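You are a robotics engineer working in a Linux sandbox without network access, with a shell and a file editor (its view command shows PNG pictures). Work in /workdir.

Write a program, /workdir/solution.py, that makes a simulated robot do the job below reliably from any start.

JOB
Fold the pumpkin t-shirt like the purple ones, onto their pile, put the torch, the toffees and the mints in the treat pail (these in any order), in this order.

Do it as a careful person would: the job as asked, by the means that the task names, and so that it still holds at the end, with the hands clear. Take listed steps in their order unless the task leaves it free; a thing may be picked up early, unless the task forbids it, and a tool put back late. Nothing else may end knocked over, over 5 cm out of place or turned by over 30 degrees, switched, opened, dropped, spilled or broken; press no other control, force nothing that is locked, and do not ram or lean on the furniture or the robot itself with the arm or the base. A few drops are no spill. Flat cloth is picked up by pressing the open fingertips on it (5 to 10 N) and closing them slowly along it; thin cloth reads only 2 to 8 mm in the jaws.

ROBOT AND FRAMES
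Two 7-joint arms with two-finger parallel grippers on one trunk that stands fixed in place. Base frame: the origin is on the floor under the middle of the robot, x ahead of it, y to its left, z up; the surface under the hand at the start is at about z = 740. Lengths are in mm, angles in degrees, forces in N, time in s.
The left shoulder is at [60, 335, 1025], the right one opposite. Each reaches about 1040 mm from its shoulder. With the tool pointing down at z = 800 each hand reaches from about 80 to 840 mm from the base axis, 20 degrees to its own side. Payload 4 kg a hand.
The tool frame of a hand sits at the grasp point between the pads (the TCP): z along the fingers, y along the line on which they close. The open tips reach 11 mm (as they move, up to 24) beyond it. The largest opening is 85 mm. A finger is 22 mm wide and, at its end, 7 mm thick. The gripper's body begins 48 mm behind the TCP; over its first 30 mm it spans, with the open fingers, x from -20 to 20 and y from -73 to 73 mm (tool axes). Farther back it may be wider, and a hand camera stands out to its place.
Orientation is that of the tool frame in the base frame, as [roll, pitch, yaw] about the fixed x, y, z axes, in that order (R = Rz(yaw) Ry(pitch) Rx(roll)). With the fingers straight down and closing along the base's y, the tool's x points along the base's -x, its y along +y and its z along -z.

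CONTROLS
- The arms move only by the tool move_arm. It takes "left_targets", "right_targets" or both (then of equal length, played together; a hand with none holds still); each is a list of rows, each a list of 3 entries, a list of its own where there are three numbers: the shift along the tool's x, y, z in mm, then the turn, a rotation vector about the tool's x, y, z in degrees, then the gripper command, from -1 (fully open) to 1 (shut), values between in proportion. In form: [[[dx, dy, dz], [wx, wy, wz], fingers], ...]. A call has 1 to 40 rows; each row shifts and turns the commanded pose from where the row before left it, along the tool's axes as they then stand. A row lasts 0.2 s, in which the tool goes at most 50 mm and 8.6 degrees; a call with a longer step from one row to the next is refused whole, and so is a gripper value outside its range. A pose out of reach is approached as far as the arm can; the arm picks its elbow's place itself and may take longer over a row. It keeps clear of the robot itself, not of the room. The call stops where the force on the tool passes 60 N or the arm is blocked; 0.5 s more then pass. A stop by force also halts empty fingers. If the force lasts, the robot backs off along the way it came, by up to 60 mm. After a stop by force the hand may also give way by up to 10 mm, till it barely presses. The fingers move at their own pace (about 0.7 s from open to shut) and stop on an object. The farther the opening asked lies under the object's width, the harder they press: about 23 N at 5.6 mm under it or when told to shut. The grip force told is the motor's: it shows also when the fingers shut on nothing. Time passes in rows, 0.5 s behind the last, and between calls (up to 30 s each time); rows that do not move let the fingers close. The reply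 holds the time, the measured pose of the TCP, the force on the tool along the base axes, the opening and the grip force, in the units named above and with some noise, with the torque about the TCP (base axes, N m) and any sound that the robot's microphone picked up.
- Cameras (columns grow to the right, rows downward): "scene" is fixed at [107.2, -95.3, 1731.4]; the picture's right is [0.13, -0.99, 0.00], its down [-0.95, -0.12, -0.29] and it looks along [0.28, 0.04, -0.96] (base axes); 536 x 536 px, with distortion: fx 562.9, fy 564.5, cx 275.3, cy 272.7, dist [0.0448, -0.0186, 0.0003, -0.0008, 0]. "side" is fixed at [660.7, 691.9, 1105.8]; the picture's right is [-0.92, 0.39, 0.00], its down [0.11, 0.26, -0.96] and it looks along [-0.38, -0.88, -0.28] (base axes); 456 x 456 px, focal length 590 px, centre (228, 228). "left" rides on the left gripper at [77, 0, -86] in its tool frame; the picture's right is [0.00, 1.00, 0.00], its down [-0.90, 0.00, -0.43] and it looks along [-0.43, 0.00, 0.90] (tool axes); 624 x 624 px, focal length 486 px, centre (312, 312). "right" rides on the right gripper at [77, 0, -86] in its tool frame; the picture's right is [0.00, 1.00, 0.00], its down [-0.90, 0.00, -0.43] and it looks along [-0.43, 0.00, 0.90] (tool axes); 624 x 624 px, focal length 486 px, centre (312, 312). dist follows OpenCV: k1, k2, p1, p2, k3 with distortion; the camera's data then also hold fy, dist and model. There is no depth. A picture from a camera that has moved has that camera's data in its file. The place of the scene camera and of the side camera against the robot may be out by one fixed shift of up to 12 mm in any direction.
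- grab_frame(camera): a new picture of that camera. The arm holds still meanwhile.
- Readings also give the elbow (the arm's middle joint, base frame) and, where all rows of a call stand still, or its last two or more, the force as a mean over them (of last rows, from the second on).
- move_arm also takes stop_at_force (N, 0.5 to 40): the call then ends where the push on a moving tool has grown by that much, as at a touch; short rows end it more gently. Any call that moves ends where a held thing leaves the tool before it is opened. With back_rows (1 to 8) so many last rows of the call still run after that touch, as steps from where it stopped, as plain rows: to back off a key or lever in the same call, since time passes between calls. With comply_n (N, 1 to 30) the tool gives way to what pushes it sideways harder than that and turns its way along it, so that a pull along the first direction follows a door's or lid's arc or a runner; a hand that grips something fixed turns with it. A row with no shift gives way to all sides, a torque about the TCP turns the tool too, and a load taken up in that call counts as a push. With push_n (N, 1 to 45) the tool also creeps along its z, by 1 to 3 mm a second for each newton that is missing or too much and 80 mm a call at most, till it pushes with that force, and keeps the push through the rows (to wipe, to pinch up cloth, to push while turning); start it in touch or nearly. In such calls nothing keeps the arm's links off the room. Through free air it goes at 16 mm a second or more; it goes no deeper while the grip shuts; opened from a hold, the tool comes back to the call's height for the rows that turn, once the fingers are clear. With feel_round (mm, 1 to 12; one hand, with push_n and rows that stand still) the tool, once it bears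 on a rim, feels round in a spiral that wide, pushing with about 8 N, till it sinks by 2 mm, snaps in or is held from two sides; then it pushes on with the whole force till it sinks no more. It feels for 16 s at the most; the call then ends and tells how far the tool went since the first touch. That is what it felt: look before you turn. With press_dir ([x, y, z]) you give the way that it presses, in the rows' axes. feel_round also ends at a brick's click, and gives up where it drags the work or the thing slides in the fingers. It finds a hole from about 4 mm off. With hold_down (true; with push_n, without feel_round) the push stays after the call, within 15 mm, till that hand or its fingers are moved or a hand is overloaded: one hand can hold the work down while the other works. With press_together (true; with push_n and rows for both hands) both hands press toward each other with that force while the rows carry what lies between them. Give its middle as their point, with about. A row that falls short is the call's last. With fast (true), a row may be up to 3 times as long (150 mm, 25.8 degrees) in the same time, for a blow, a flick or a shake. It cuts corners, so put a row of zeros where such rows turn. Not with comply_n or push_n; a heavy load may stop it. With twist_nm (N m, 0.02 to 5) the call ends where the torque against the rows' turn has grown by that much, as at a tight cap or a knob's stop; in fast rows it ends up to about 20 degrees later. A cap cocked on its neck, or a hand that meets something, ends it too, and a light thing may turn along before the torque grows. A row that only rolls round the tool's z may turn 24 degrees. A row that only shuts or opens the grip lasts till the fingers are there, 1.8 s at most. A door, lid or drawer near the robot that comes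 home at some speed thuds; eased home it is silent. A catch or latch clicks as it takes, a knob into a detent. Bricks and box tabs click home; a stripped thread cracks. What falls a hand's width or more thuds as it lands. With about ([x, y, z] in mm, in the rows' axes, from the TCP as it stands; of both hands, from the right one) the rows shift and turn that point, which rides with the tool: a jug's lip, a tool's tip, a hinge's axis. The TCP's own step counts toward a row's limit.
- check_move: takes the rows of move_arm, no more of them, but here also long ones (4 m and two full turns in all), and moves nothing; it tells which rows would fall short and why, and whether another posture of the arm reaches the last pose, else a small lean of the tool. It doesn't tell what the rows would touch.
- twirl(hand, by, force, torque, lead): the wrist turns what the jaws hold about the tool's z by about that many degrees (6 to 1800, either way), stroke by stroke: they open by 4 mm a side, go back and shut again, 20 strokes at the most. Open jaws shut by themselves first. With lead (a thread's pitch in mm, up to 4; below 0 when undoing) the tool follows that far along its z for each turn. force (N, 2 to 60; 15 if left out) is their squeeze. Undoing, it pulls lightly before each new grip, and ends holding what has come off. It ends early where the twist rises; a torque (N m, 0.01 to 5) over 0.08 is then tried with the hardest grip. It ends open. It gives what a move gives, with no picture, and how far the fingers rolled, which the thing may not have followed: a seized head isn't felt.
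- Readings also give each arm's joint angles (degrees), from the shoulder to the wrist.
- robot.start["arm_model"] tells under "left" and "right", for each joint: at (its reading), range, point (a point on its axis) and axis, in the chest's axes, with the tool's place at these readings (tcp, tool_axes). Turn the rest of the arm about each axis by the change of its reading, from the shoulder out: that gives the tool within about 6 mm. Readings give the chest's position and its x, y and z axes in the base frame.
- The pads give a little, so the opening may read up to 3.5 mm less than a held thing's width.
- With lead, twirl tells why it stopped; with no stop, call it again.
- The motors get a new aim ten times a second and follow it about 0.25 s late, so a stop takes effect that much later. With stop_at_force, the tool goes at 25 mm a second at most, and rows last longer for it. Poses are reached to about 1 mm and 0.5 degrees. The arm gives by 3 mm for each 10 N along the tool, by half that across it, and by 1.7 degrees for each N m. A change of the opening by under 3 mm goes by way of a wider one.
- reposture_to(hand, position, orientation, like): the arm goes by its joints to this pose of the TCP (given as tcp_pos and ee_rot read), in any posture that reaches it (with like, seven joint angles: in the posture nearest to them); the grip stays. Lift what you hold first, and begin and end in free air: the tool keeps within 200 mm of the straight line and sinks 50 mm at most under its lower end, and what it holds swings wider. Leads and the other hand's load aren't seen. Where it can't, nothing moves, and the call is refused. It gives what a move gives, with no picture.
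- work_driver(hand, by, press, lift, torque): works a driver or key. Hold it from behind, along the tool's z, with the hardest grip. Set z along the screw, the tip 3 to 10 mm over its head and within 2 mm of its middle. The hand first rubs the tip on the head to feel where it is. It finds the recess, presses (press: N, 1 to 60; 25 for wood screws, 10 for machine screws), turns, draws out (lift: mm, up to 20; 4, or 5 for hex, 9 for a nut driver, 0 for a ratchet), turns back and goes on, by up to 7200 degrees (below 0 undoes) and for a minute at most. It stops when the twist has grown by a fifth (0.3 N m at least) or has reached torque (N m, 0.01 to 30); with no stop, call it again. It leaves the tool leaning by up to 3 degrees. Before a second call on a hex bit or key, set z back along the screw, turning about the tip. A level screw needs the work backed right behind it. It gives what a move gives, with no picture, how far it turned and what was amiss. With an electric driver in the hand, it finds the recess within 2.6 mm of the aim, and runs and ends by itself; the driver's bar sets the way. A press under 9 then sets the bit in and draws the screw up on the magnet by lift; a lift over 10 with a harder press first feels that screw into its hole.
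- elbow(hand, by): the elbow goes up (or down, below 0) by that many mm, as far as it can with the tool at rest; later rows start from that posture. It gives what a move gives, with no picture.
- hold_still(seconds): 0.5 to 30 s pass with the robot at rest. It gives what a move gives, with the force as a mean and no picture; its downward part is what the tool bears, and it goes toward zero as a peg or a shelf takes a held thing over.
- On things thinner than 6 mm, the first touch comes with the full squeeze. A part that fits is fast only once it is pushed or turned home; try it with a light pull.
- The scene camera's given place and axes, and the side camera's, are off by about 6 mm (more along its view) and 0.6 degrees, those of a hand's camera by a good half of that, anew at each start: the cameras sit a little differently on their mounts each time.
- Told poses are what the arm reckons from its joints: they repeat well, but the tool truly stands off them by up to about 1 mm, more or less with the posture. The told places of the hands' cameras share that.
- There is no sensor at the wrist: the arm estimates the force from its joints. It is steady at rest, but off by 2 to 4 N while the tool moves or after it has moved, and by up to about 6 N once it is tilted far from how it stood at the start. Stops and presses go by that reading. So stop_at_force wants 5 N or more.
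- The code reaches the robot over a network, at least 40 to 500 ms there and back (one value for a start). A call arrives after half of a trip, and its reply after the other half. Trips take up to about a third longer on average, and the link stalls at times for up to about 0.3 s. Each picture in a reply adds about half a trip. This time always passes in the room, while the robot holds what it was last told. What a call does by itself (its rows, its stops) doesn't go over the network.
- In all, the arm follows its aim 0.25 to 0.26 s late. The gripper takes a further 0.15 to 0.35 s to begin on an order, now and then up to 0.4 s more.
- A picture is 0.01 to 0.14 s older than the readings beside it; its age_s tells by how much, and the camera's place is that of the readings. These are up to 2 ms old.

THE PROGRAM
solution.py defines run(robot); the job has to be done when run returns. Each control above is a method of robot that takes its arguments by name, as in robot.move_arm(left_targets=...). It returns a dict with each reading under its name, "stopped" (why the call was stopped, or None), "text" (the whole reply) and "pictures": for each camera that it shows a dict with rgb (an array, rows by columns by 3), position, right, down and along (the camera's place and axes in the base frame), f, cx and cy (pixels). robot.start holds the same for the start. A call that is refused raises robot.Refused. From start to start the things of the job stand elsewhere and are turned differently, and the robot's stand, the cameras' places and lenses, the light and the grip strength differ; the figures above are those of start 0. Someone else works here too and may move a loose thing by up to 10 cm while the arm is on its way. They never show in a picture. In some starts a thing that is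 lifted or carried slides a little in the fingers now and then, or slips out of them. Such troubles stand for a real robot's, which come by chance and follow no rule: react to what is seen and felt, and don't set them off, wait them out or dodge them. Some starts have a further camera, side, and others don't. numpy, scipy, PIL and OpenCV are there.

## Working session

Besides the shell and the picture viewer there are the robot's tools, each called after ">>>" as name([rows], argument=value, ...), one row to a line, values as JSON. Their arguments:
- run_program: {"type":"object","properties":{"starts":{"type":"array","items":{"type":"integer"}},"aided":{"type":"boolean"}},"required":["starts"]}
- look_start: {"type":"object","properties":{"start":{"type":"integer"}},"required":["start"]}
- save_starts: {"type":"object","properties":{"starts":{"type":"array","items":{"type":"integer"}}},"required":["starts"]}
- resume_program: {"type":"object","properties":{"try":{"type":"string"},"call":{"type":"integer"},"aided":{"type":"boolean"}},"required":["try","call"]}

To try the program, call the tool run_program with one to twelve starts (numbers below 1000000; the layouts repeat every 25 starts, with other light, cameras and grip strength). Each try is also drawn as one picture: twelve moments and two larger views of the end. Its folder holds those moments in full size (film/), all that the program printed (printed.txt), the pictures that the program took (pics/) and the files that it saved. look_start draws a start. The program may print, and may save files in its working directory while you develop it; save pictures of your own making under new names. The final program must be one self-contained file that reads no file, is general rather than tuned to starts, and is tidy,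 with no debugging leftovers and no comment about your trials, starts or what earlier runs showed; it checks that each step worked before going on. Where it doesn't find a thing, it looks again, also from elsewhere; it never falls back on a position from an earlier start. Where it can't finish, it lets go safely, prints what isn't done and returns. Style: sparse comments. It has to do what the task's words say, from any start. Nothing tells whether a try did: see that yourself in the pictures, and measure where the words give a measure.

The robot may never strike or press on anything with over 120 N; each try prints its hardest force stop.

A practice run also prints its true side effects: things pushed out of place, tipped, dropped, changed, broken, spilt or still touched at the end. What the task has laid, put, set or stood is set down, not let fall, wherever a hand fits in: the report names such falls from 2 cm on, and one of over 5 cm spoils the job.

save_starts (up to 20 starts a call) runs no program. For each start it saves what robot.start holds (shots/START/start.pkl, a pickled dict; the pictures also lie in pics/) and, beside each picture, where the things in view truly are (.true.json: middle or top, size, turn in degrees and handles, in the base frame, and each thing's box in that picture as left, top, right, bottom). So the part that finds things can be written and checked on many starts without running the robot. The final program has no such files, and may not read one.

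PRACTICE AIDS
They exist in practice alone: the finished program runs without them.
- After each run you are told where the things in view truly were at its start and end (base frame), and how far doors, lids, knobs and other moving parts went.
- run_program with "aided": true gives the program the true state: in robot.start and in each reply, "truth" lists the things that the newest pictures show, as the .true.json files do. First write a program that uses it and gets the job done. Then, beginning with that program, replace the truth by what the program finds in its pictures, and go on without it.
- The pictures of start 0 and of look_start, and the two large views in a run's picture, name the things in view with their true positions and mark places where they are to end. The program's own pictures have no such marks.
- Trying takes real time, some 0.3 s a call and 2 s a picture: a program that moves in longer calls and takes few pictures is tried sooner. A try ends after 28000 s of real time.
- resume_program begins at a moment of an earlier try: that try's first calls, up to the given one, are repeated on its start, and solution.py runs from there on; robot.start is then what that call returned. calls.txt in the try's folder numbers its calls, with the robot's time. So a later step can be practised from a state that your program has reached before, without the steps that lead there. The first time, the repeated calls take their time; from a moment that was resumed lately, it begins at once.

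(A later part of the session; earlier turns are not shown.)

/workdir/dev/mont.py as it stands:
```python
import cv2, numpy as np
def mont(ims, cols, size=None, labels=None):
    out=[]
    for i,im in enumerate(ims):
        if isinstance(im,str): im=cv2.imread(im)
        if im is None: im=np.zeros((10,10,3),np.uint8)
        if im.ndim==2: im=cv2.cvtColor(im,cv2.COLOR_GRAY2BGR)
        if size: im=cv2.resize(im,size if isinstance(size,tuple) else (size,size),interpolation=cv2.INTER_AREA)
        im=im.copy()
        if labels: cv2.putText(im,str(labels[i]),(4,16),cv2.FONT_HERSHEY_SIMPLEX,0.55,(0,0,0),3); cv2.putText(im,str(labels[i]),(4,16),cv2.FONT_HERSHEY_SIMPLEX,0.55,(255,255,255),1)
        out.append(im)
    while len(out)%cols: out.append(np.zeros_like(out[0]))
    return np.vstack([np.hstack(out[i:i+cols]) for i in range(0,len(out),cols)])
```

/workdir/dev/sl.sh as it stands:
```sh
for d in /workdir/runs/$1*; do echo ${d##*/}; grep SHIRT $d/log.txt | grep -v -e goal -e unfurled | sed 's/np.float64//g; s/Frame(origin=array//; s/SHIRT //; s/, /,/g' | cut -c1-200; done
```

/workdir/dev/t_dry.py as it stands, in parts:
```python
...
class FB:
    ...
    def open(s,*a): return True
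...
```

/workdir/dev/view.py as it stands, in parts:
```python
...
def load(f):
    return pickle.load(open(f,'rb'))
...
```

>>> run_program(starts=[2100,2101,2102,2104,2107,2110,2113,2114,2115,2117,2118,2119], aided=true)

```text
start 2100: the program ran to its end; ended at 489 s after 220 calls; force stops 0; side effects: none; picture: runs/029_start2100/film.png
truly, at the start (base frame, mm): pumpkin t-shirt middle [573.0, -347.0, 775.0], its own corners (two of the hem, then the upper outer ends) [[528.0, -357.0, 743.0], [570.0, -359.0, 741.0], [626.0, -414.0, 741.0], [544.0, -247.0, 741.0]], the middle of its top edge [625.0, -327.0, 746.0], 21% lying open; torch middle [402.0, 203.0, 782.0], turned 5.0 degrees; treat pail top [551.0, -10.0, 744.0], turned 165.0 degrees; toffees middle [498.0, 201.0, 755.0], turned -78.0 degrees; mints middle [336.0, 12.0, 752.0], turned 129.0 degrees; treat pail middle [551.0, -10.0, 790.0], turned 165.0 degrees
truly, at the end (base frame, mm): pumpkin t-shirt middle [493.0, -683.0, 795.0], its own corners (two of the hem, then the upper outer ends) [[571.0, -666.0, 788.0], [576.0, -721.0, 792.0], [516.0, -677.0, 802.0], [468.0, -593.0, 800.0]], the middle of its top edge [612.0, -685.0, 783.0], 27% lying open; torch middle [527.0, 20.0, 786.0], turned -14.0 degrees; treat pail top [553.0, -5.0, 744.0], turned 163.0 degrees; toffees middle [575.0, 16.0, 759.0], turned -94.0 degrees; mints middle [545.0, -32.0, 756.0], turned 70.0 degrees; folded t-shirt middle [505.0, -685.0, 771.0], turned -89.0 degrees; folded t-shirt middle [515.0, -680.0, 750.0], turned -91.0 degrees

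start 2101: the program ran to its end; ended at 444 s after 229 calls; force stops 0; side effects: none; picture: runs/029_start2101/film.png
truly, at the start (base frame, mm): pumpkin t-shirt middle [569.0, -141.0, 775.0], its own corners (two of the hem, then the upper outer ends) [[525.0, -155.0, 743.0], [566.0, -154.0, 741.0], [628.0, -203.0, 741.0], [530.0, -44.0, 741.0]], the middle of its top edge [618.0, -117.0, 747.0], 21% lying open; torch middle [417.0, 285.0, 782.0], turned -63.0 degrees; treat pail top [701.0, 123.0, 744.0], turned -81.0 degrees; toffees middle [424.0, -4.0, 755.0], turned 31.0 degrees; mints middle [440.0, 135.0, 752.0], turned 91.0 degrees; treat pail middle [701.0, 123.0, 790.0], turned -81.0 degrees
truly, at the end (base frame, mm): pumpkin t-shirt middle [536.0, -593.0, 796.0], its own corners (two of the hem, then the upper outer ends) [[614.0, -555.0, 795.0], [606.0, -630.0, 789.0], [585.0, -592.0, 791.0], [515.0, -496.0, 795.0]], the middle of its top edge [652.0, -596.0, 783.0], 26% lying open; torch middle [670.0, 147.0, 786.0], turned -67.0 degrees; treat pail top [700.0, 127.0, 744.0], turned -85.0 degrees; toffees middle [715.0, 151.0, 759.0], turned 68.0 degrees; mints middle [698.0, 100.0, 756.0], turned 87.0 degrees; folded t-shirt middle [555.0, -590.0, 771.0], turned -87.0 degrees

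start 2102: the program ran to its end; ended at 494 s after 240 calls; force stops 0; side effects: none; picture: runs/029_start2102/film.png
truly, at the start (base frame, mm): pumpkin t-shirt middle [625.0, -214.0, 775.0], its own corners (two of the hem, then the upper outer ends) [[586.0, -237.0, 743.0], [626.0, -227.0, 741.0], [696.0, -262.0, 741.0], [567.0, -128.0, 741.0]], the middle of its top edge [669.0, -180.0, 746.0], 21% lying open; torch middle [572.0, 39.0, 782.0], turned 42.0 degrees; treat pail top [716.0, 56.0, 744.0], turned -118.0 degrees; toffees middle [543.0, 297.0, 755.0], turned -171.0 degrees; mints middle [639.0, 216.0, 752.0], turned -67.0 degrees; treat pail middle [716.0, 56.0, 790.0], turned -118.0 degrees
truly, at the end (base frame, mm): pumpkin t-shirt middle [649.0, -636.0, 796.0], its own corners (two of the hem, then the upper outer ends) [[724.0, -651.0, 786.0], [708.0, -699.0, 792.0], [704.0, -633.0, 797.0], [643.0, -550.0, 787.0]], the middle of its top edge [768.0, -641.0, 783.0], 25% lying open; torch middle [688.0, 87.0, 786.0], turned 10.0 degrees; treat pail top [715.0, 64.0, 744.0], turned -112.0 degrees; toffees middle [734.0, 88.0, 759.0], turned -99.0 degrees; mints middle [713.0, 37.0, 756.0], turned -97.0 degrees

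start 2104: the program ran to its end; ended at 519 s after 257 calls; force stops 0; side effects: none; picture: runs/029_start2104/film.png
truly, at the start (base frame, mm): pumpkin t-shirt middle [671.0, -103.0, 775.0], its own corners (two of the hem, then the upper outer ends) [[625.0, -109.0, 743.0], [666.0, -116.0, 741.0], [717.0, -175.0, 741.0], [650.0, -1.0, 741.0]], the middle of its top edge [724.0, -89.0, 746.0], 20% lying open; torch middle [504.0, 169.0, 782.0], turned -8.0 degrees; treat pail top [663.0, 135.0, 744.0], turned 25.0 degrees; toffees middle [606.0, 313.0, 755.0], turned 124.0 degrees; mints middle [464.0, 253.0, 752.0], turned 56.0 degrees; treat pail middle [663.0, 135.0, 790.0], turned 25.0 degrees
truly, at the end (base frame, mm): pumpkin t-shirt middle [646.0, -545.0, 796.0], its own corners (two of the hem, then the upper outer ends) [[716.0, -544.0, 793.0], [720.0, -612.0, 789.0], [620.0, -523.0, 787.0], [693.0, -545.0, 795.0]], the middle of its top edge [765.0, -553.0, 783.0], 27% lying open; torch middle [632.0, 161.0, 786.0], turned -37.0 degrees; treat pail top [663.0, 139.0, 744.0], turned 18.0 degrees; toffees middle [680.0, 164.0, 759.0], turned 145.0 degrees; mints middle [661.0, 111.0, 756.0], turned 87.0 degrees

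start 2107: the program ran to its end; ended at 417 s after 224 calls; force stops 0; side effects: none; picture: runs/029_start2107/film.png
truly, at the start (base frame, mm): pumpkin t-shirt middle [547.0, -256.0, 775.0], its own corners (two of the hem, then the upper outer ends) [[503.0, -244.0, 743.0], [538.0, -265.0, 741.0], [563.0, -340.0, 741.0], [566.0, -153.0, 741.0]], the middle of its top edge [602.0, -262.0, 746.0], 20% lying open; torch middle [328.0, 178.0, 782.0], turned 152.0 degrees; treat pail top [628.0, 197.0, 744.0], turned -98.0 degrees; toffees middle [431.0, 145.0, 755.0], turned 169.0 degrees; mints middle [520.0, 10.0, 752.0], turned 24.0 degrees; treat pail middle [628.0, 197.0, 790.0], turned -98.0 degrees
truly, at the end (base frame, mm): pumpkin t-shirt middle [491.0, -586.0, 796.0], its own corners (two of the hem, then the upper outer ends) [[576.0, -576.0, 795.0], [561.0, -659.0, 793.0], [517.0, -538.0, 802.0], [486.0, -514.0, 794.0]], the middle of its top edge [608.0, -596.0, 783.0], 26% lying open; torch middle [599.0, 222.0, 786.0], turned 139.0 degrees; treat pail top [629.0, 201.0, 744.0], turned -98.0 degrees; toffees middle [644.0, 228.0, 759.0], turned 153.0 degrees; mints middle [631.0, 177.0, 756.0], turned -88.0 degrees; folded t-shirt middle [505.0, -585.0, 771.0], turned -89.0 degrees

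start 2110: the program ran to its end; ended at 429 s after 218 calls; force stops 0; side effects: none; picture: runs/029_start2110/film.png
truly, at the start (base frame, mm): pumpkin t-shirt middle [495.0, -272.0, 775.0], its own corners (two of the hem, then the upper outer ends) [[451.0, -284.0, 743.0], [492.0, -285.0, 741.0], [551.0, -337.0, 741.0], [461.0, -173.0, 741.0]], the middle of its top edge [546.0, -250.0, 746.0], 20% lying open; torch middle [430.0, 91.0, 782.0], turned -24.0 degrees; treat pail top [594.0, 55.0, 744.0], turned -111.0 degrees; toffees middle [335.0, 144.0, 755.0], turned 133.0 degrees; mints middle [431.0, 10.0, 752.0], turned 124.0 degrees; treat pail middle [594.0, 55.0, 790.0], turned -111.0 degrees
truly, at the end (base frame, mm): pumpkin t-shirt middle [494.0, -689.0, 795.0], its own corners (two of the hem, then the upper outer ends) [[575.0, -637.0, 790.0], [552.0, -766.0, 800.0], [499.0, -662.0, 795.0], [523.0, -728.0, 796.0]], the middle of its top edge [607.0, -711.0, 783.0], 27% lying open; torch middle [568.0, 81.0, 786.0], turned -57.0 degrees; treat pail top [594.0, 58.0, 744.0], turned -116.0 degrees; toffees middle [613.0, 81.0, 759.0], turned -88.0 degrees; mints middle [587.0, 32.0, 756.0], turned 78.0 degrees; folded t-shirt middle [505.0, -686.0, 771.0], turned -89.0 degrees; folded t-shirt middle [515.0, -681.0, 750.0], turned -91.0 degrees

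start 2113: the program ran to its end; ended at 455 s after 225 calls; force stops 0; side effects: none; picture: runs/029_start2113/film.png
truly, at the start (base frame, mm): pumpkin t-shirt middle [490.0, -111.0, 775.0], its own corners (two of the hem, then the upper outer ends) [[444.0, -105.0, 743.0], [482.0, -122.0, 741.0], [517.0, -192.0, 741.0], [496.0, -7.0, 741.0]], the middle of its top edge [545.0, -110.0, 746.0], 21% lying open; torch middle [410.0, 369.0, 782.0], turned 76.0 degrees; treat pail top [687.0, 108.0, 744.0], turned -66.0 degrees; toffees middle [530.0, 188.0, 755.0], turned 92.0 degrees; mints middle [479.0, 263.0, 752.0], turned 111.0 degrees; treat pail middle [687.0, 108.0, 790.0], turned -66.0 degrees
truly, at the end (base frame, mm): pumpkin t-shirt middle [491.0, -538.0, 797.0], its own corners (two of the hem, then the upper outer ends) [[567.0, -499.0, 794.0], [554.0, -594.0, 796.0], [514.0, -551.0, 791.0], [469.0, -443.0, 790.0]], the middle of its top edge [605.0, -541.0, 783.0], 25% lying open; torch middle [658.0, 130.0, 786.0], turned 56.0 degrees; treat pail top [687.0, 110.0, 744.0], turned -60.0 degrees; toffees middle [704.0, 137.0, 759.0], turned 119.0 degrees; mints middle [685.0, 82.0, 756.0], turned 86.0 degrees; folded t-shirt middle [505.0, -535.0, 771.0], turned -89.0 degrees

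start 2114: the program ran to its end; ended at 529 s after 282 calls; force stops 0; side effects: none; picture: runs/029_start2114/film.png
truly, at the start (base frame, mm): pumpkin t-shirt middle [518.0, -269.0, 775.0], its own corners (two of the hem, then the upper outer ends) [[478.0, -292.0, 743.0], [519.0, -282.0, 741.0], [589.0, -318.0, 741.0], [460.0, -183.0, 741.0]], the middle of its top edge [562.0, -235.0, 746.0], 21% lying open; torch middle [435.0, -54.0, 782.0], turned 67.0 degrees; treat pail top [636.0, 90.0, 744.0], turned -123.0 degrees; toffees middle [477.0, 26.0, 755.0], turned -39.0 degrees; mints middle [385.0, 116.0, 752.0], turned 84.0 degrees; treat pail middle [636.0, 90.0, 790.0], turned -123.0 degrees
truly, at the end (base frame, mm): pumpkin t-shirt middle [539.0, -581.0, 782.0], its own corners (two of the hem, then the upper outer ends) [[594.0, -477.0, 747.0], [620.0, -481.0, 750.0], [581.0, -645.0, 782.0], [464.0, -521.0, 771.0]], the middle of its top edge [644.0, -609.0, 786.0], 35% lying open; torch middle [598.0, 117.0, 804.0], turned 49.0 degrees; treat pail top [636.0, 93.0, 744.0], turned -123.0 degrees; toffees middle [653.0, 116.0, 759.0], turned 8.0 degrees; mints middle [632.0, 66.0, 756.0], turned 82.0 degrees; folded t-shirt middle [555.0, -635.0, 771.0], turned -89.0 degrees
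Not done: the shirt lies on its pile, but over 25 mm off the pile's size or edges.

start 2115: the program ran to its end; ended at 463 s after 240 calls; force stops 0; side effects: none; picture: runs/029_start2115/film.png
truly, at the start (base frame, mm): pumpkin t-shirt middle [447.0, -162.0, 775.0], its own corners (two of the hem, then the upper outer ends) [[403.0, -174.0, 743.0], [444.0, -175.0, 741.0], [503.0, -227.0, 741.0], [413.0, -64.0, 741.0]], the middle of its top edge [498.0, -140.0, 746.0], 21% lying open; torch middle [426.0, 267.0, 782.0], turned 34.0 degrees; treat pail top [590.0, 123.0, 744.0], turned -88.0 degrees; toffees middle [259.0, 266.0, 755.0], turned 4.0 degrees; mints middle [405.0, 182.0, 752.0], turned 35.0 degrees; treat pail middle [590.0, 123.0, 790.0], turned -88.0 degrees
truly, at the end (base frame, mm): pumpkin t-shirt middle [444.0, -541.0, 795.0], its own corners (two of the hem, then the upper outer ends) [[533.0, -530.0, 788.0], [542.0, -578.0, 792.0], [431.0, -579.0, 790.0], [437.0, -441.0, 779.0]], the middle of its top edge [554.0, -552.0, 784.0], 25% lying open; torch middle [556.0, 141.0, 786.0], turned 33.0 degrees; treat pail top [591.0, 129.0, 744.0], turned -86.0 degrees; toffees middle [609.0, 155.0, 759.0], turned -25.0 degrees; mints middle [592.0, 114.0, 772.0], turned -99.0 degrees; folded t-shirt middle [455.0, -536.0, 771.0], turned -89.0 degrees

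start 2117: the program ran to its end; ended at 445 s after 224 calls; force stops 0; side effects: none; picture: runs/029_start2117/film.png
truly, at the start (base frame, mm): pumpkin t-shirt middle [483.0, -317.0, 775.0], its own corners (two of the hem, then the upper outer ends) [[439.0, -302.0, 743.0], [474.0, -326.0, 741.0], [495.0, -401.0, 741.0], [508.0, -215.0, 741.0]], the middle of its top edge [538.0, -326.0, 747.0], 20% lying open; torch middle [334.0, 109.0, 782.0], turned 77.0 degrees; treat pail top [516.0, 137.0, 744.0], turned 168.0 degrees; toffees middle [328.0, -103.0, 755.0], turned 131.0 degrees; mints middle [294.0, 229.0, 752.0], turned 103.0 degrees; treat pail middle [516.0, 137.0, 790.0], turned 168.0 degrees
truly, at the end (base frame, mm): pumpkin t-shirt middle [446.0, -634.0, 794.0], its own corners (two of the hem, then the upper outer ends) [[522.0, -640.0, 795.0], [529.0, -666.0, 794.0], [463.0, -594.0, 799.0], [427.0, -550.0, 797.0]], the middle of its top edge [561.0, -647.0, 783.0], 26% lying open; torch middle [491.0, 165.0, 786.0], turned 39.0 degrees; treat pail top [520.0, 142.0, 744.0], turned 171.0 degrees; toffees middle [537.0, 166.0, 759.0], turned -177.0 degrees; mints middle [517.0, 114.0, 756.0], turned 83.0 degrees; folded t-shirt middle [455.0, -635.0, 771.0], turned -89.0 degrees; folded t-shirt middle [465.0, -631.0, 750.0], turned -91.0 degrees

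start 2118: the program ran to its end; ended at 347 s after 143 calls; force stops 0; side effects: none; picture: runs/029_start2118/film.png
truly, at the start (base frame, mm): pumpkin t-shirt middle [681.0, -328.0, 775.0], its own corners (two of the hem, then the upper outer ends) [[639.0, -348.0, 743.0], [680.0, -341.0, 741.0], [748.0, -381.0, 741.0], [629.0, -238.0, 741.0]], the middle of its top edge [727.0, -297.0, 747.0], 21% lying open; torch middle [575.0, -60.0, 782.0], turned -26.0 degrees; treat pail top [721.0, 33.0, 744.0], turned -126.0 degrees; toffees middle [670.0, 298.0, 755.0], turned 96.0 degrees; mints middle [554.0, 16.0, 752.0], turned 162.0 degrees; treat pail middle [721.0, 33.0, 790.0], turned -126.0 degrees
truly, at the end (base frame, mm): pumpkin t-shirt middle [671.0, 34.0, 746.0], its own corners (two of the hem, then the upper outer ends) [[891.0, 135.0, 763.0], [887.0, -41.0, 763.0], [553.0, 56.0, 764.0], [588.0, 245.0, 746.0]], the middle of its top edge [464.0, 14.0, 742.0], 71% lying open; torch middle [571.0, 416.0, 782.0], turned -25.0 degrees; treat pail top [701.0, 48.0, 748.0], turned -125.0 degrees; toffees middle [615.0, 419.0, 755.0], turned 34.0 degrees; mints middle [480.0, 326.0, 752.0], turned 164.0 degrees
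Not done: folding the shirt onto its pile, putting the toffees in the pail, putting the mints in the pail, putting the torch in the pail; the right hand does not get to [580. 246. 910.].

start 2119: the program ran to its end; ended at 496 s after 259 calls; force stops 0; side effects: none; picture: runs/029_start2119/film.png
truly, at the start (base frame, mm): pumpkin t-shirt middle [481.0, -249.0, 775.0], its own corners (two of the hem, then the upper outer ends) [[437.0, -235.0, 743.0], [472.0, -258.0, 741.0], [494.0, -333.0, 741.0], [504.0, -147.0, 741.0]], the middle of its top edge [536.0, -257.0, 746.0], 21% lying open; torch middle [398.0, 120.0, 782.0], turned -162.0 degrees; treat pail top [563.0, 83.0, 744.0], turned -77.0 degrees; toffees middle [401.0, -13.0, 755.0], turned 36.0 degrees; mints middle [504.0, 219.0, 752.0], turned 142.0 degrees; treat pail middle [563.0, 83.0, 790.0], turned -77.0 degrees
truly, at the end (base frame, mm): pumpkin t-shirt middle [491.0, -643.0, 795.0], its own corners (two of the hem, then the upper outer ends) [[570.0, -632.0, 788.0], [587.0, -670.0, 791.0], [464.0, -666.0, 787.0], [527.0, -637.0, 792.0]], the middle of its top edge [609.0, -658.0, 783.0], 28% lying open; torch middle [537.0, 111.0, 786.0], turned 179.0 degrees; treat pail top [565.0, 88.0, 744.0], turned -80.0 degrees; toffees middle [585.0, 111.0, 759.0], turned 87.0 degrees; mints middle [562.0, 60.0, 756.0], turned 80.0 degrees; folded t-shirt middle [506.0, -648.0, 771.0], turned -87.0 degrees; folded t-shirt middle [515.0, -633.0, 750.0], turned -91.0 degrees
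```

```bash
cd /workdir; sh dev/sl.sh 029; python3 dev/cl.py 029 330 all "(-2,-1)" 3; tail -42 runs/029_start2118/log.txt | head -24 | cut -c1-260
```

```text
029_start2100
u1.5 A147 [350.   3.] a-0.7 L-0..443 W241,-244 [[152,233,220,155,152,157],[-152,-224,-222,-163,-163,-161]]
one [74. 72.] [350.   3.] a-0.7 L2..453 W241,-97 [[149,231,220,155,151,149],[-92,-95,-96,-97,-95,-95]]
sides [350.   3.] a-0.7 L4..457 W79,-95 [[72,74,75,77,78,76],[-92,-95,-93,-93,-89,-84]]
packet [701. -12.] a-2.8 231x183 f0.91 purple 0 None
packet [500. -11.] a0.6 225x178 f0.93 purple 0 None
both True ([500.8,-99.5]),angle=-89.41536945104599) 5.2
packet [ 5. -3.] a-3.1 227x188 f0.91 purple 231 80.0
neat True ([ 501.9,-683.5]),angle=(0.5778449860095236))
029_start2101
u2.7 A147 [346. -10.] a2.0 L-0..450 W242,-243 [[147,236,216,155,149,148],[-144,-228,-218,-159,-159,-163]]
one [77. 80.] [346. -10.] a2.0 L2..455 W242,-93 [[142,233,216,154,146,145],[-73,-80,-85,-86,-90,-93]]
sides [346. -10.] a2.0 L7..460 W80,-86 [[75,75,77,79,79,77],[-73,-79,-83,-84,-85,-85]]
packet [712.  10.] a4.8 232x186 f0.89 purple 0 None
packet [552.  14.] a0.0 229x182 f0.90 purple 0 None
both True ([552. ,-76.9]),angle=-90.0) 7.2
packet [-3. -6.] a3.2 223x194 f0.89 purple 646 50.0
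neat True ([ 553.4,-583.1]),angle=(-0.00830959572159884))
029_start2102
u12.9 A142 [470.   6.] a-0.2 L-1..449 W214,-248 [[94,210,191,140,145,150],[-153,-248,-217,-163,-162,-163]]
u5.0 A143 [464.  -5.] a0.5 L-2..450 W210,-236 [[141,208,185,155,152,151],[-149,-236,-211,-160,-159,-162]]
one [78. 78.] [464.  -5.] a0.5 L2..456 W209,-92 [[133,209,185,154,148,144],[-80,-81,-85,-88,-89,-92]]
sides [464.  -5.] a0.5 L6..456 W74,-81 [[70,73,72,73,72,68],[-79,-80,-80,-81,-78,-73]]
packet [831.  -6.] a-1.9 241x171 f0.86 purple 0 None
packet [654.  -5.] a0.0 236x170 f0.88 purple 0 None
both True ([654.1,-88.4]),angle=-90.0) 6.0
packet [10. -6.] a-3.7 236x175 f0.88 purple 1166 20.0
neat True ([ 654.1,-633.7]),angle=(-0.08220865271501054))
029_start2104
u16.4 A137 [454.   8.] a-1.2 L-2..442 W184,-237 [[139,179,159,147,145,152],[-150,-236,-212,-161,-162,-161]]
u9.7 A141 [455.  -2.] a-0.7 L-0..448 W193,-247 [[143,188,165,150,147,147],[-147,-240,-218,-161,-161,-162]]
one [77. 78.] [455.  -2.] a-0.7 L2..453 W193,-93 [[142,189,165,150,148,148],[-80,-82,-85,-87,-93,-92]]
sides [455.  -2.] a-0.7 L5..458 W102,-87 [[102,95,89,86,79,73],[-78,-82,-84,-86,-87,-83]]
packet [803.  -7.] a-0.7 229x196 f0.89 purple 0 None
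packet [653.  -3.] a0.0 228x194 f0.89 purple 0 None
both True ([ 653.3,-100.3]),angle=-90.0) 6.7
packet [ 6. -7.] a1.0 224x201 f0.89 purple 0 0
neat True ([ 650.3,-536.1]),angle=(1.4936782538575386))
029_start2107
u6.3 A145 [359.  13.] a-2.4 L-5..439 W233,-247 [[161,233,204,152,153,150],[-168,-247,-219,-162,-160,-159]]
one [79. 75.] [359.  13.] a-2.4 L-2..442 W232,-91 [[158,232,204,151,151,149],[-82,-86,-88,-88,-91,-89]]
sides [359.  13.] a-2.4 L-1..446 W78,-88 [[74,73,74,76,77,77],[-81,-86,-88,-87,-88,-84]]
packet [709.  -7.] a0.0 231x181 f0.91 purple 0 None
packet [504. -11.] a-1.3 228x180 f0.92 purple 0 None
both True ([502.2,-99.1]),angle=-91.34789276123047) 6.8
packet [ 2. -4.] a-2.8 228x185 f0.91 purple 477 83.0
neat True ([ 504.1,-587.5]),angle=(-1.4340820255810343))
029_start2110
u4.1 A144 [340. -30.] a3.4 L-2..452 W241,-213 [[158,235,214,154,151,151],[-139,-197,-205,-159,-160,-162]]
one [87. 90.] [340. -30.] a3.4 L1..457 W240,-85 [[149,230,216,152,148,146],[-67,-69,-72,-73,-77,-83]]
sides [340. -30.] a3.4 L2..459 W95,-83 [[89,94,93,95,93,87],[-67,-69,-72,-74,-77,-82]]
packet [699.  -9.] a2.7 237x185 f0.89 purple 0 None
packet [499. -16.] a-3.0 237x183 f0.88 purple 0 None
both True ([ 494.2,-105.8]),angle=-92.9737319946289) 4.9
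packet [ 5. -6.] a-2.4 229x192 f0.88 purple 265 80.0
neat True ([ 500.3,-687.3]),angle=(0.7918474338481758))
029_start2113
u24.8 A134 [346.  -1.] a-1.5 L-2..439 W218,-217 [[122,187,206,143,151,153],[-137,-199,-197,-151,-153,-156]]
u6.1 A143 [338.  -9.] a0.6 L-1..449 W209,-232 [[154,203,175,157,155,152],[-144,-215,-215,-159,-161,-162]]
one [77. 76.] [338.  -9.] a0.6 L2..452 W208,-93 [[143,205,175,154,150,146],[-78,-84,-86,-89,-92,-92]]
sides [338.  -9.] a0.6 L1..456 W69,-89 [[66,67,69,69,67,67],[-78,-85,-86,-88,-89,-86]]
packet [696.  -9.] a0.0 235x179 f0.83 purple 0 None
packet [497.  -8.] a-0.6 228x179 f0.84 purple 0 None
both True ([495.9,-92.5]),angle=-90.60309600830078) 7.2
packet [ 4. -5.] a-4.9 228x187 f0.84 purple 1025 65.0
neat True ([ 502.2,-534.6]),angle=(0.4112527405380604))
029_start2114
u49.6 A122 [353.  14.] a-3.0 L-2..428 W183,-211 [[114,144,171,148,149,154],[-113,-209,-181,-147,-151,-150]]
u8.4 A140 [342.  11.] a-2.3 L-1..445 W208,-201 [[145,206,181,154,154,155],[-156,-198,-182,-161,-164,-164]]
one [75. 72.] [342.  11.] a-2.3 L1..452 W208,-102 [[141,207,182,154,151,149],[-98,-101,-100,-98,-97,-93]]
sides [342.  11.] a-2.3 L4..457 W81,-107 [[75,80,79,77,76,73],[-101,-105,-99,-94,-89,-81]]
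packet [686.   0.] a-1.3 223x210 f0.86 purple 0 None
packet [547.  -3.] a0.0 224x202 f0.86 purple 0 None
both False ([ 547.3,-103.5]),angle=-90.0) 3.6
packet [548.  -1.] a-1.0 223x203 f0.86 purple 0 None
both False ([546.1,-94.9]),angle=-91.00508880615234) 3.6
packet [547.  -0.] a-0.6 222x201 f0.87 purple 0 None
both False ([546.5,-93.4]),angle=-90.58462524414062) 4.3
packet [546.  -2.] a-0.9 221x203 f0.87 purple 0 None
packet [22. 40.] a25.3 221x299 f0.66 purple 5442 -81.0
neat False ([ 548.2,-633.7]),angle=(2.1224180214385626))
029_start2115
u8.7 A142 [350.   2.] a0.3 L-1..446 W193,-247 [[146,190,167,150,149,150],[-158,-244,-221,-163,-163,-163]]
u8.8 A141 [346.  17.] a-0.8 L-1..444 W196,-245 [[148,191,164,149,148,153],[-151,-241,-220,-161,-162,-161]]
one [78. 82.] [346.  17.] a-0.8 L4..458 W194,-92 [[140,190,164,150,148,151],[-74,-78,-82,-85,-88,-92]]
sides [346.  17.] a-0.8 L6..457 W80,-87 [[74,79,76,77,74,76],[-73,-78,-81,-82,-83,-87]]
packet [692.  12.] a-0.8 225x184 f0.86 purple 0 None
packet [449.  17.] a1.4 220x185 f0.85 purple 0 None
both True ([451.8,-76. ]),angle=-88.56790375709534) 5.7
packet [4. 1.] a0.5 217x196 f0.84 purple 554 77.0
neat True ([ 453. ,-534.7]),angle=(-0.49677094393068444))
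029_start2117
u1.0 A150 [352.  -2.] a-0.4 L-1..450 W245,-245 [[151,242,219,162,159,157],[-161,-243,-217,-160,-163,-163]]
one [73. 74.] [352.  -2.] a-0.4 L2..451 W245,-97 [[145,237,221,160,154,151],[-79,-87,-88,-92,-93,-97]]
sides [352.  -2.] a-0.4 L3..456 W78,-91 [[77,78,76,77,74,72],[-78,-87,-88,-90,-89,-91]]
packet [703.  -9.] a0.0 235x180 f0.91 purple 0 None
packet [447.  -5.] a2.0 229x175 f0.93 purple 0 None
both True ([450.3,-91.8]),angle=-87.95459151268005) 6.1
packet [ 7. -5.] a-4.7 228x184 f0.91 purple 116 82.0
neat True ([ 451.3,-633.1]),angle=(0.9295186752134441))
029_start2118
u28.7 A135 [454.  18.] a-3.1 L-1..448 W168,-242 [[111,133,153,131,143,156],[-152,-238,-222,-161,-162,-161]]
u3.2 A145 [454.  15.] a-3.7 L-1..450 W245,-208 [[152,243,221,161,159,161],[-147,-208,-178,-154,-156,-157]]
one [79. 84.] [454.  15.] a-3.7 L1..454 W244,-91 [[143,236,220,157,153,152],[-65,-74,-78,-82,-83,-89]]
029_start2119
u24.9 A136 [346.  13.] a-2.0 L-1..446 W182,-236 [[108,153,181,126,142,154],[-157,-236,-215,-160,-159,-160]]
u15.5 A140 [341.  11.] a-3.0 L-2..449 W186,-239 [[123,186,180,150,154,155],[-147,-233,-214,-155,-155,-158]]
u9.0 A141 [338.  -9.] a-1.1 L-2..450 W202,-226 [[144,198,187,157,159,160],[-137,-224,-204,-154,-156,-156]]
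one [84. 90.] [338.  -9.] a-1.1 L1..456 W202,-86 [[129,201,183,153,151,150],[-67,-71,-73,-76,-81,-86]]
sides [338.  -9.] a-1.1 L12..458 W108,-79 [[101,107,100,99,97,89],[-66,-72,-74,-77,-79,-78]]
packet [683.   3.] a-2.3 222x200 f0.90 purple 0 None
packet [508.   5.] a-0.7 222x201 f0.89 purple 0 None
both True ([506.9,-95.1]),angle=-90.7161636352539) 6.8
packet [ 4. -3.] a3.4 221x206 f0.88 purple 132 39.0
neat True ([ 501.8,-634.2]),angle=(1.4094945693428969))
#108 [255.5 1274s] travel<look<spread l:[652,203,1086] y-90 l[0,-25] F[-0.1,1.0,1.3] g85.1 j[-8,44,-22,38,-10,97,81] r:[651,-214,1086] y90 l[0,25] F[0.5,-1.9,-0.8] g85.1 j[-19,53,-71,37,29,100,67] 
#109 pic 23 left look<spread<fold
#110 pic 24 right look<spread<fold
SHIRT u3.2 A145 [454.  15.] a-3.7 L-1..450 W245,-208 [[152, 243, 221, 161, 159, 161], [-147, -208, -178, -154, -156, -157]]
#111 [261.9 1287s] travel<pinch<fold_side r:[883,-152,909] y-3 l[30,0] F[0.6,-2.8,-1.9] g30.4 j[7,65,-36,33,47,62,-33] 
#112 [265.7 1293s] travel<pinch<fold_side l:[529,-195,910] y-94 l[-2,-25] F[-1.4,1.1,0.6] g30.1 j[30,50,-19,59,-6,58,55] 
#113 [273.6 1417s] pinch<fold_side<fold l:[533,-194,747] y-94 l[-1,-25] F[1.1,0.7,7.2] g2.3 j[29,62,-20,67,-6,38,61] r:[884,-150,747] y-3 l[25,-1] F[-1.0,-1.0,8.5] g4.9 j[8,78,-35,30,49,55,-34] 
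#114 [277.1 1485s] fold_side<fold l:[544,30,758] y-94 l[-3,-45] F[-0.2,0.5,-2.1] g2.3 j[-18,66,-45,94,-11,29,99] r:[888,-65,757] y-3 l[41,-16] F[0.7,-0.3,0.4] g4.3 j[26,79,-15,33,63,52,-62] 
#115 [279.2 1521s] open<release<fold_side l:[544,30,758] y-94 l[-3,-45] F[-1.4,1.0,-2.7] g27.5 j[-18,66,-45,94,-11,29,99] r:[888,-65,757] y-3 l[41,-16] F[0.6,-0.7,-0.3] g28.4 j[26,79,-15,33,63,52,-62] 
#116 [281.5 1547s] release<fold_side<fold l:[545,48,855] y-94 l[-3,-45] F[-0.7,1.4,0.3] g27.5 j[-22,55,-48,93,-12,39,94] r:[871,-58,856] y-3 l[41,-16] F[-1.4,-1.0,-0.6] g28.4 j[26,70,-19,37,62,58,-59] 
#117 [282.9 1550s] rise<look<fold l:[545,48,910] y-94 l[-3,-45] F[-0.8,2.1,-1.4] g27.5 j[-22,49,-48,91,-15,45,92] r:[871,-58,909] y-3 l[41,-16] F[0.2,-0.6,0.2] g28.4 j[26,67,-20,33,60,62,-53] 
#118 [287.7 1557s] travel<look<fold l:[652,203,1087] y-90 l[0,-26] F[0.0,1.5,-3.1] g84.8 j[-12,46,-35,37,-1,97,77] r:[651,-214,1087] y90 l[0,25] F[0.2,-1.4,-2.4] g85.1 j[-19,53,-68,37,26,100,68] 
#119 pic 25 left look<fold
#120 pic 26 right look<fold
SHIRT one [79. 84.] [454.  15.] a-3.7 L1..454 W244,-91 [[143, 236, 220, 157, 153, 152], [-65, -74, -78, -82, -83, -89]]
#121 [293.0 1567s] travel<pinch<fold_side l:[906,112,910] y-4 l[34,-3] F[-2.9,-0.7,-2.6] g30.1 j[17,63,0,33,8,50,-17] 
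#122 [297.2 1574s] travel<pinch<fold_side SHORT r:[581,203,925] y87 l[1,25] F[-0.1,1.4,-0.7] g30.1 j[19,68,-76,44,53,74,26] !! right hand out of reach, approached as far as the arm can: row 11 (row 11: the arm would meet the other arm; short by 45.0 mm and 0.0
#123 [298.3 1575s] rise<travel<pinch SHORT r:[581,203,925] y87 l[1,25] F[0.0,1.6,-0.5] g30.1 j[19,68,-76,44,53,74,26] !! right hand out of reach, approached as far as the arm can: row 1 (row 1: the arm would meet the other arm; short by 45.0 mm and 0.0 degrees
  REFUSED reposture_to it found no way there; nothing moved
#124 [298.3 1576s] settle<travel<pinch<fold_side r:[581,203,925] y87 l[1,25] F[0.0,1.6,-0.5] g30.1 j[19,68,-76,44,53,74,26] !! right hand out of reach, approached as far as the arm can: row 1 (row 1: the arm would meet the other arm; short by 45.0 mm and 0.0 d
#125 [299.9 1578s] travel<pinch<fold_side SHORT r:[581,203,925] y87 l[1,25] F[0.1,1.2,-0.4] g30.1 j[19,68,-76,44,53,74,26] !! right hand out of reach, approached as far as the arm can: row 1 (row 1: the arm would meet the other arm; short by 46.0 mm and 1.0 de
#126 [306.2 1588s] settle<travel<use<stand_clear l:[445,640,1167] y0 l[28,0] F[0.0,0.7,-1.1] g30.1 j[-101,22,-73,75,6,73,34] 
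#127 [308.3 1590s] travel<use<stand_clear l:[446,640,1167] y0 l[28,0] F[-0.7,0.2,-1.0] g85.1 j[-102,23,-74,75,7,74,33] 
#128 [314.0 1598s] travel<use<stand_clear r:[446,-640,1166] y0 l[29,0] F[-0.2,-0.8,-0.9] g85.1 j[-100,43,-107,75,41,84,7] 
```

View /workdir/viz/m.png

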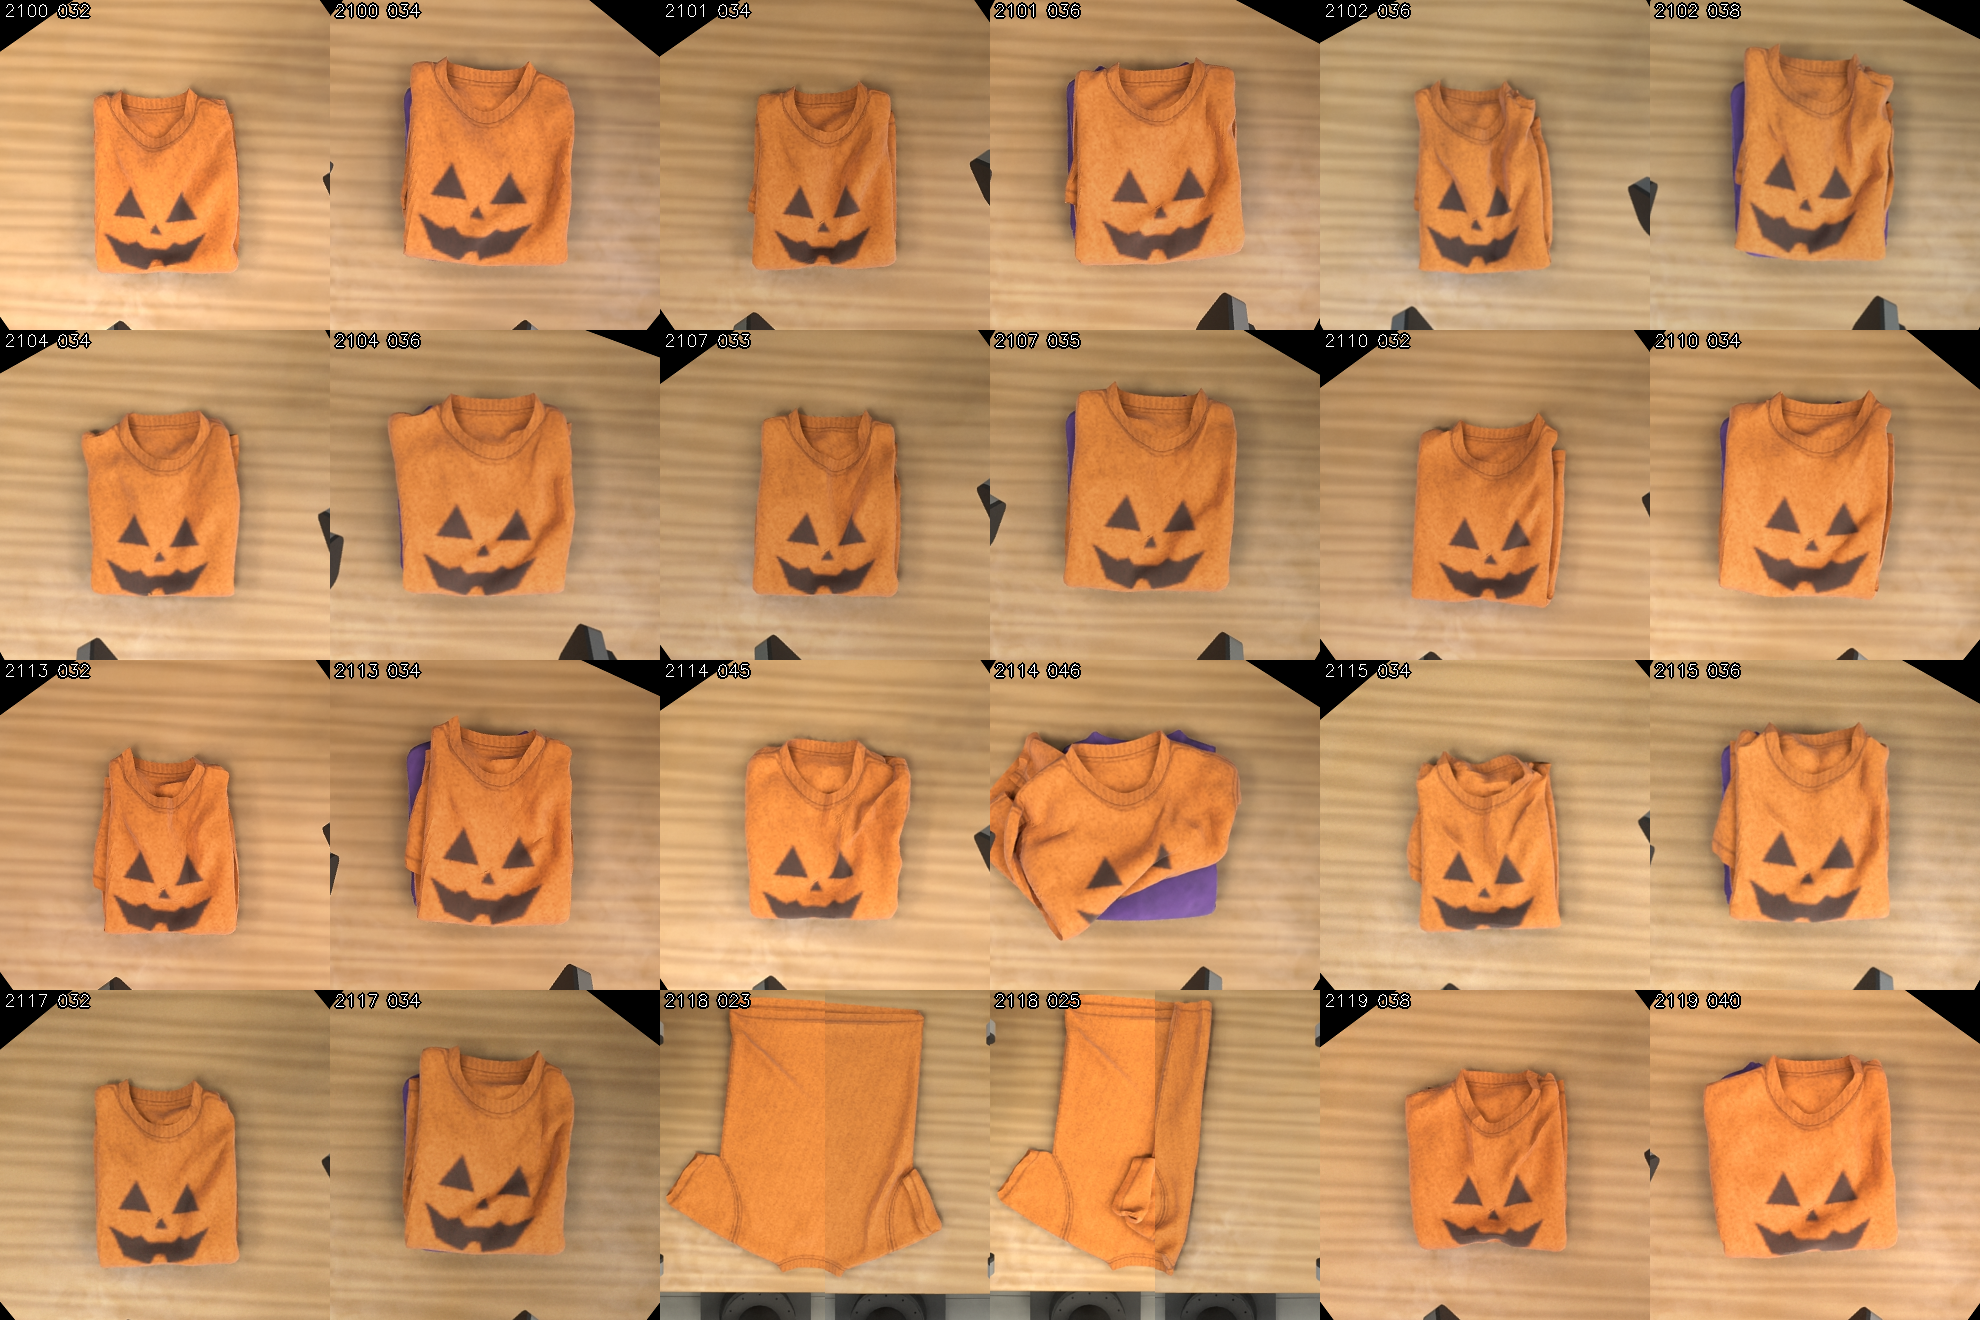

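```bash
cd /workdir; for d in runs/029* runs/028*; do echo -n "${d##*/} "; grep -E "travel<pinch<fold_side" $d/log.txt | sed -E 's/.*fold_side( SHORT)? //; s/ y.* j/ j/' | cut -c1-60 | tr '\n' ' '; echo; done
cat > dev/t_chk.py <<'E'
import sys; sys.argv=['x']; exec(open('/workdir/dev/cl.py').read().split("if __name__")[0])
rows=[]
for k in (2114,2100,2110,2113):
    for f in sorted(glob.glob(f'/workdir/runs/029_start{k}/v*pkl')):
        d=pickle.load(open(f,'rb'))
        if d['who'].startswith('leaves'): rows.append((f'{k} {f[-14:]}',d['pic']['rgb'][...,::-1]))
for k in (2114,2115):
    f=sorted(glob.glob(f'/workdir/runs/029_start{k}/v*pkl'))[-1]; rows.append((f'{k}',pickle.load(open(f,'rb'))['pic']['rgb'][150:400,190:440,::-1]))
cv2.imwrite('/workdir/viz/m2.png',mont([c[1] for c in rows],4,480,[c[0] for c in rows]))
E
python3 dev/t_chk.py; grep -n -E "tow|leaves|SHIRT (both|packet)" runs/029_start2114/log.txt | cut -c1-170 | sed -n 8,24p
```

```text
029_start2100 r:[785,-137,909] j[12,59,-18,34,22,74,-24]  l:[464,-238,910] j[28,51,-41,65,19,52,30]  l:[789,126,910] j[10,61,-30,32,33,76,-26]  r:[468,237,910] j[30,50,-36,65,14,51,32]  
029_start2101 r:[793,-122,912] j[10,63,-36,30,38,79,-25]  l:[472,-243,908] j[26,54,-49,64,30,54,22]  l:[786,137,909] j[7,62,-40,36,42,77,-32]  r:[451,230,911] j[23,53,-52,69,31,53,24]  
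029_start2102 r:[904,-127,909] j[8,65,-36,35,50,55,-33]  l:[562,-236,909] j[26,64,-56,42,34,68,34]  l:[912,117,911] j[9,66,-36,36,53,52,-37]  r:[555,199,912] j[19,61,-57,52,34,65,34]  
029_start2104 r:[895,-140,910] j[7,65,-36,34,48,58,-31]  l:[562,-244,909] j[27,66,-56,39,36,70,35]  l:[894,126,910] j[8,66,-41,32,52,60,-31]  r:[531,186,909] j[17,57,-56,62,33,59,30]  
029_start2107 r:[784,-132,910] j[8,62,-41,34,44,78,-33]  l:[449,-234,909] j[28,50,-41,68,18,51,32]  l:[798,119,911] j[10,60,-30,35,33,72,-26]  r:[466,235,910] j[23,56,-57,66,38,55,16]  
029_start2110 r:[792,-135,911] j[6,63,-45,33,46,78,-26]  l:[481,-230,910] j[24,54,-50,66,30,53,21]  l:[772,123,910] j[8,60,-40,39,42,75,-36]  r:[442,211,911] j[18,55,-61,73,38,54,20]  
029_start2113 r:[781,-136,909] j[8,60,-35,37,37,76,-29]  l:[467,-234,910] j[24,54,-53,66,32,54,22]  l:[781,126,909] j[8,62,-40,35,43,77,-32]  r:[422,196,909] j[20,47,-52,80,28,47,21]  
029_start2114 r:[774,-143,909] j[8,58,-28,40,31,73,-30]  l:[408,-188,910] j[16,49,-59,83,36,48,16]  l:[788,113,911] j[9,64,-45,31,46,79,-28]  r:[440,210,909] j[24,47,-45,76,24,47,22]  
029_start2115 r:[781,-128,909] j[8,61,-37,36,39,76,-31]  l:[449,-224,909] j[21,54,-57,70,36,53,19]  l:[785,138,909] j[6,62,-44,36,46,78,-30]  r:[426,206,909] j[20,50,-55,78,34,48,15]  
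029_start2117 r:[786,-138,910] j[12,59,-18,35,21,74,-24]  l:[455,-243,910] j[29,51,-42,66,21,52,27]  l:[799,123,913] j[9,61,-34,35,37,73,-28]  r:[465,235,908] j[30,50,-37,66,16,51,31]  
029_start2118 r:[883,-152,909] j[7,65,-36,33,47,62,-33]  l:[529,-195,910] j[30,50,-19,59,-6,58,55]  l:[906,112,910] j[17,63,0,33,8,50,-17]  r:[581,203,925] j[19,68,-76,44,53,74,26] !! right hand out o r:[581,203,925] j[19,68,-76,44,53,74,26] !! right hand out o r:[581,203,925] j[19,68,-76,44,53,74,26] !! right hand out o 
029_start2119 r:[772,-156,909] j[5,57,-35,44,36,72,-31]  l:[425,-227,910] j[22,52,-56,73,36,52,17]  l:[785,110,913] j[10,64,-45,31,47,80,-30]  r:[427,188,909] j[19,47,-52,81,29,46,20]  
028_start1805 r:[883,-288,911] j[-4,64,-31,31,32,64,-13]  l:[552,-387,907] j[42,66,-15,33,-18,52,54]  r:[890,-17,911] j[24,64,-12,34,35,49,-41]  l:[628,55,1052] j[8,42,-20,44,-5,87,68] !! left hand out of  l:[539,56,971] j[4,46,-58,65,38,87,35]  l:[539,56,910] j[4,49,-56,72,40,78,33]  
028_start1849 r:[765,-127,911] j[8,58,-36,42,38,73,-35]  l:[410,-194,911] j[18,49,-57,82,34,48,17]  l:[784,144,910] j[4,62,-46,38,46,76,-29]  r:[434,232,909] j[25,50,-50,72,31,50,17]  
028_start1856 r:[795,-78,911] j[12,61,-36,37,41,70,-36]  l:[459,-176,909] j[14,52,-58,77,34,51,22]  l:[808,176,911] j[4,64,-44,29,44,80,-23]  r:[448,253,909] j[26,55,-54,66,36,55,17]  
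028_start1895 r:[780,-175,912] j[3,57,-32,44,32,71,-24]  l:[455,-290,908] j[31,60,-56,56,39,60,16]  l:[786,86,909] j[11,63,-44,34,48,76,-37]  r:[460,180,910] j[18,48,-49,76,24,49,30]  
028_start1916 l:[842,-28,911] j[26,63,-18,37,43,54,-51]  r:[507,-151,910] j[3,33,-30,88,18,64,57]  l:[826,240,912] j[-1,62,-40,33,41,74,-23]  r:[470,299,910] j[36,58,-41,48,22,61,32]  
028_start1933 r:[781,-132,910] j[8,60,-36,36,38,76,-30]  l:[452,-240,911] j[29,50,-40,67,18,51,30]  l:[786,119,911] j[10,61,-32,33,34,76,-27]  r:[432,196,909] j[19,48,-53,79,31,48,19]  
028_start1952 
028_start1986 r:[776,-189,908] j[2,57,-33,44,34,71,-26]  l:[425,-259,908] j[28,54,-54,67,35,54,18]  l:[788,77,911] j[12,64,-44,32,47,77,-33]  r:[436,155,908] j[16,44,-49,85,23,44,26]  
028_start2003 l:[802,26,911] j[19,61,-28,35,38,67,-39]  r:[477,-86,910] j[0,40,-53,88,33,69,33]  l:[795,293,910] j[-9,59,-42,42,40,73,-20]  r:[434,346,909] j[39,64,-57,43,42,65,18]  
028_start2037 r:[786,-224,909] j[-2,57,-33,45,32,70,-21]  l:[447,-338,911] j[38,63,-56,45,41,63,16]  r:[787,27,909] j[25,62,-19,32,29,66,-36]  l:[458,126,909] j[-14,47,-75,95,47,75,20]  
028_start2059 r:[833,-144,912] j[6,62,-38,36,43,68,-31]  l:[477,-204,910] j[24,49,-40,68,15,52,37]  l:[842,114,909] j[11,62,-27,35,33,64,-26]  r:[484,197,911] j[17,54,-57,71,36,53,20]  
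028_start2093 
185:SHIRT packet [547.  -3.] a0.0 224x202 f0.86 purple 0 None
186:#166 [332.8 2028s] travel<tow<pile_up r:[547,-96,911] y-0 l[0,10] F[-0.3,0.1,-0.9] g45.2 j[-7,44,-50,80,26,65,-43] 
187:#167 [336.6 2062s] tow<pile_up r:[548,-77,747] y-0 l[0,10] F[-3.3,-3.1,13.0] g3.6 j[-1,56,-41,88,34,44,-48] 
188:#168 [338.5 2080s] leaves_nothing<tow<pile_up r:[547,-54,784] y-0 l[0,10] F[-0.9,-1.0,0.5] g3.6 j[1,54,-43,85,33,50,-50] 
189:#169 pic 37 right leaves_nothing<tow<pile_up
190:SHIRT both False Frame(origin=array([ 547.3, -103.5]), angle=-90.0) 3.6
191:#170 [339.8 2094s] tow<pile_up r:[546,-74,751] y-0 l[0,10] F[-1.0,0.0,-0.4] g3.6 j[-1,56,-41,88,34,45,-49] 
192:#171 [341.3 2107s] tow<pile_up r:[547,-85,752] y-0 l[0,10] F[0.8,-0.6,0.5] g30.4 j[-2,55,-41,89,34,45,-48] 
193:#172 [342.5 2116s] open<release<tow r:[547,-85,752] y-0 l[0,10] F[0.9,-0.8,0.5] g30.4 j[-2,55,-41,89,34,45,-48] 
194:#173 [343.7 2125s] release<tow<pile_up r:[547,-90,856] y-0 l[0,10] F[-0.9,-1.4,-2.0] g30.4 j[-6,47,-48,84,29,58,-45] 
201:SHIRT packet [548.  -1.] a-1.0 223x203 f0.86 purple 0 None
202:#179 [354.4 2142s] travel<tow<pile_up r:[546,-89,910] y-1 l[0,10] F[0.0,1.2,-0.1] g45.2 j[-5,43,-47,80,24,64,-43] 
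203:#180 [358.7 2177s] tow<pile_up r:[548,-69,747] y-1 l[0,11] F[-0.8,-2.0,11.9] g4.0 j[1,55,-38,88,32,43,-48] 
204:#181 [360.6 2201s] leaves_nothing<tow<pile_up r:[547,-45,784] y-1 l[0,10] F[-0.2,-1.3,-1.0] g3.6 j[3,53,-40,85,30,49,-50] 
205:#182 pic 40 right leaves_nothing<tow<pile_up
206:SHIRT both False Frame(origin=array([546.1, -94.9]), angle=-91.00508880615234) 3.6
207:#183 [361.8 2215s] tow<pile_up r:[546,-66,752] y-1 l[0,10] F[-0.1,1.3,2.3] g3.6 j[1,55,-39,88,31,44,-49] 
```

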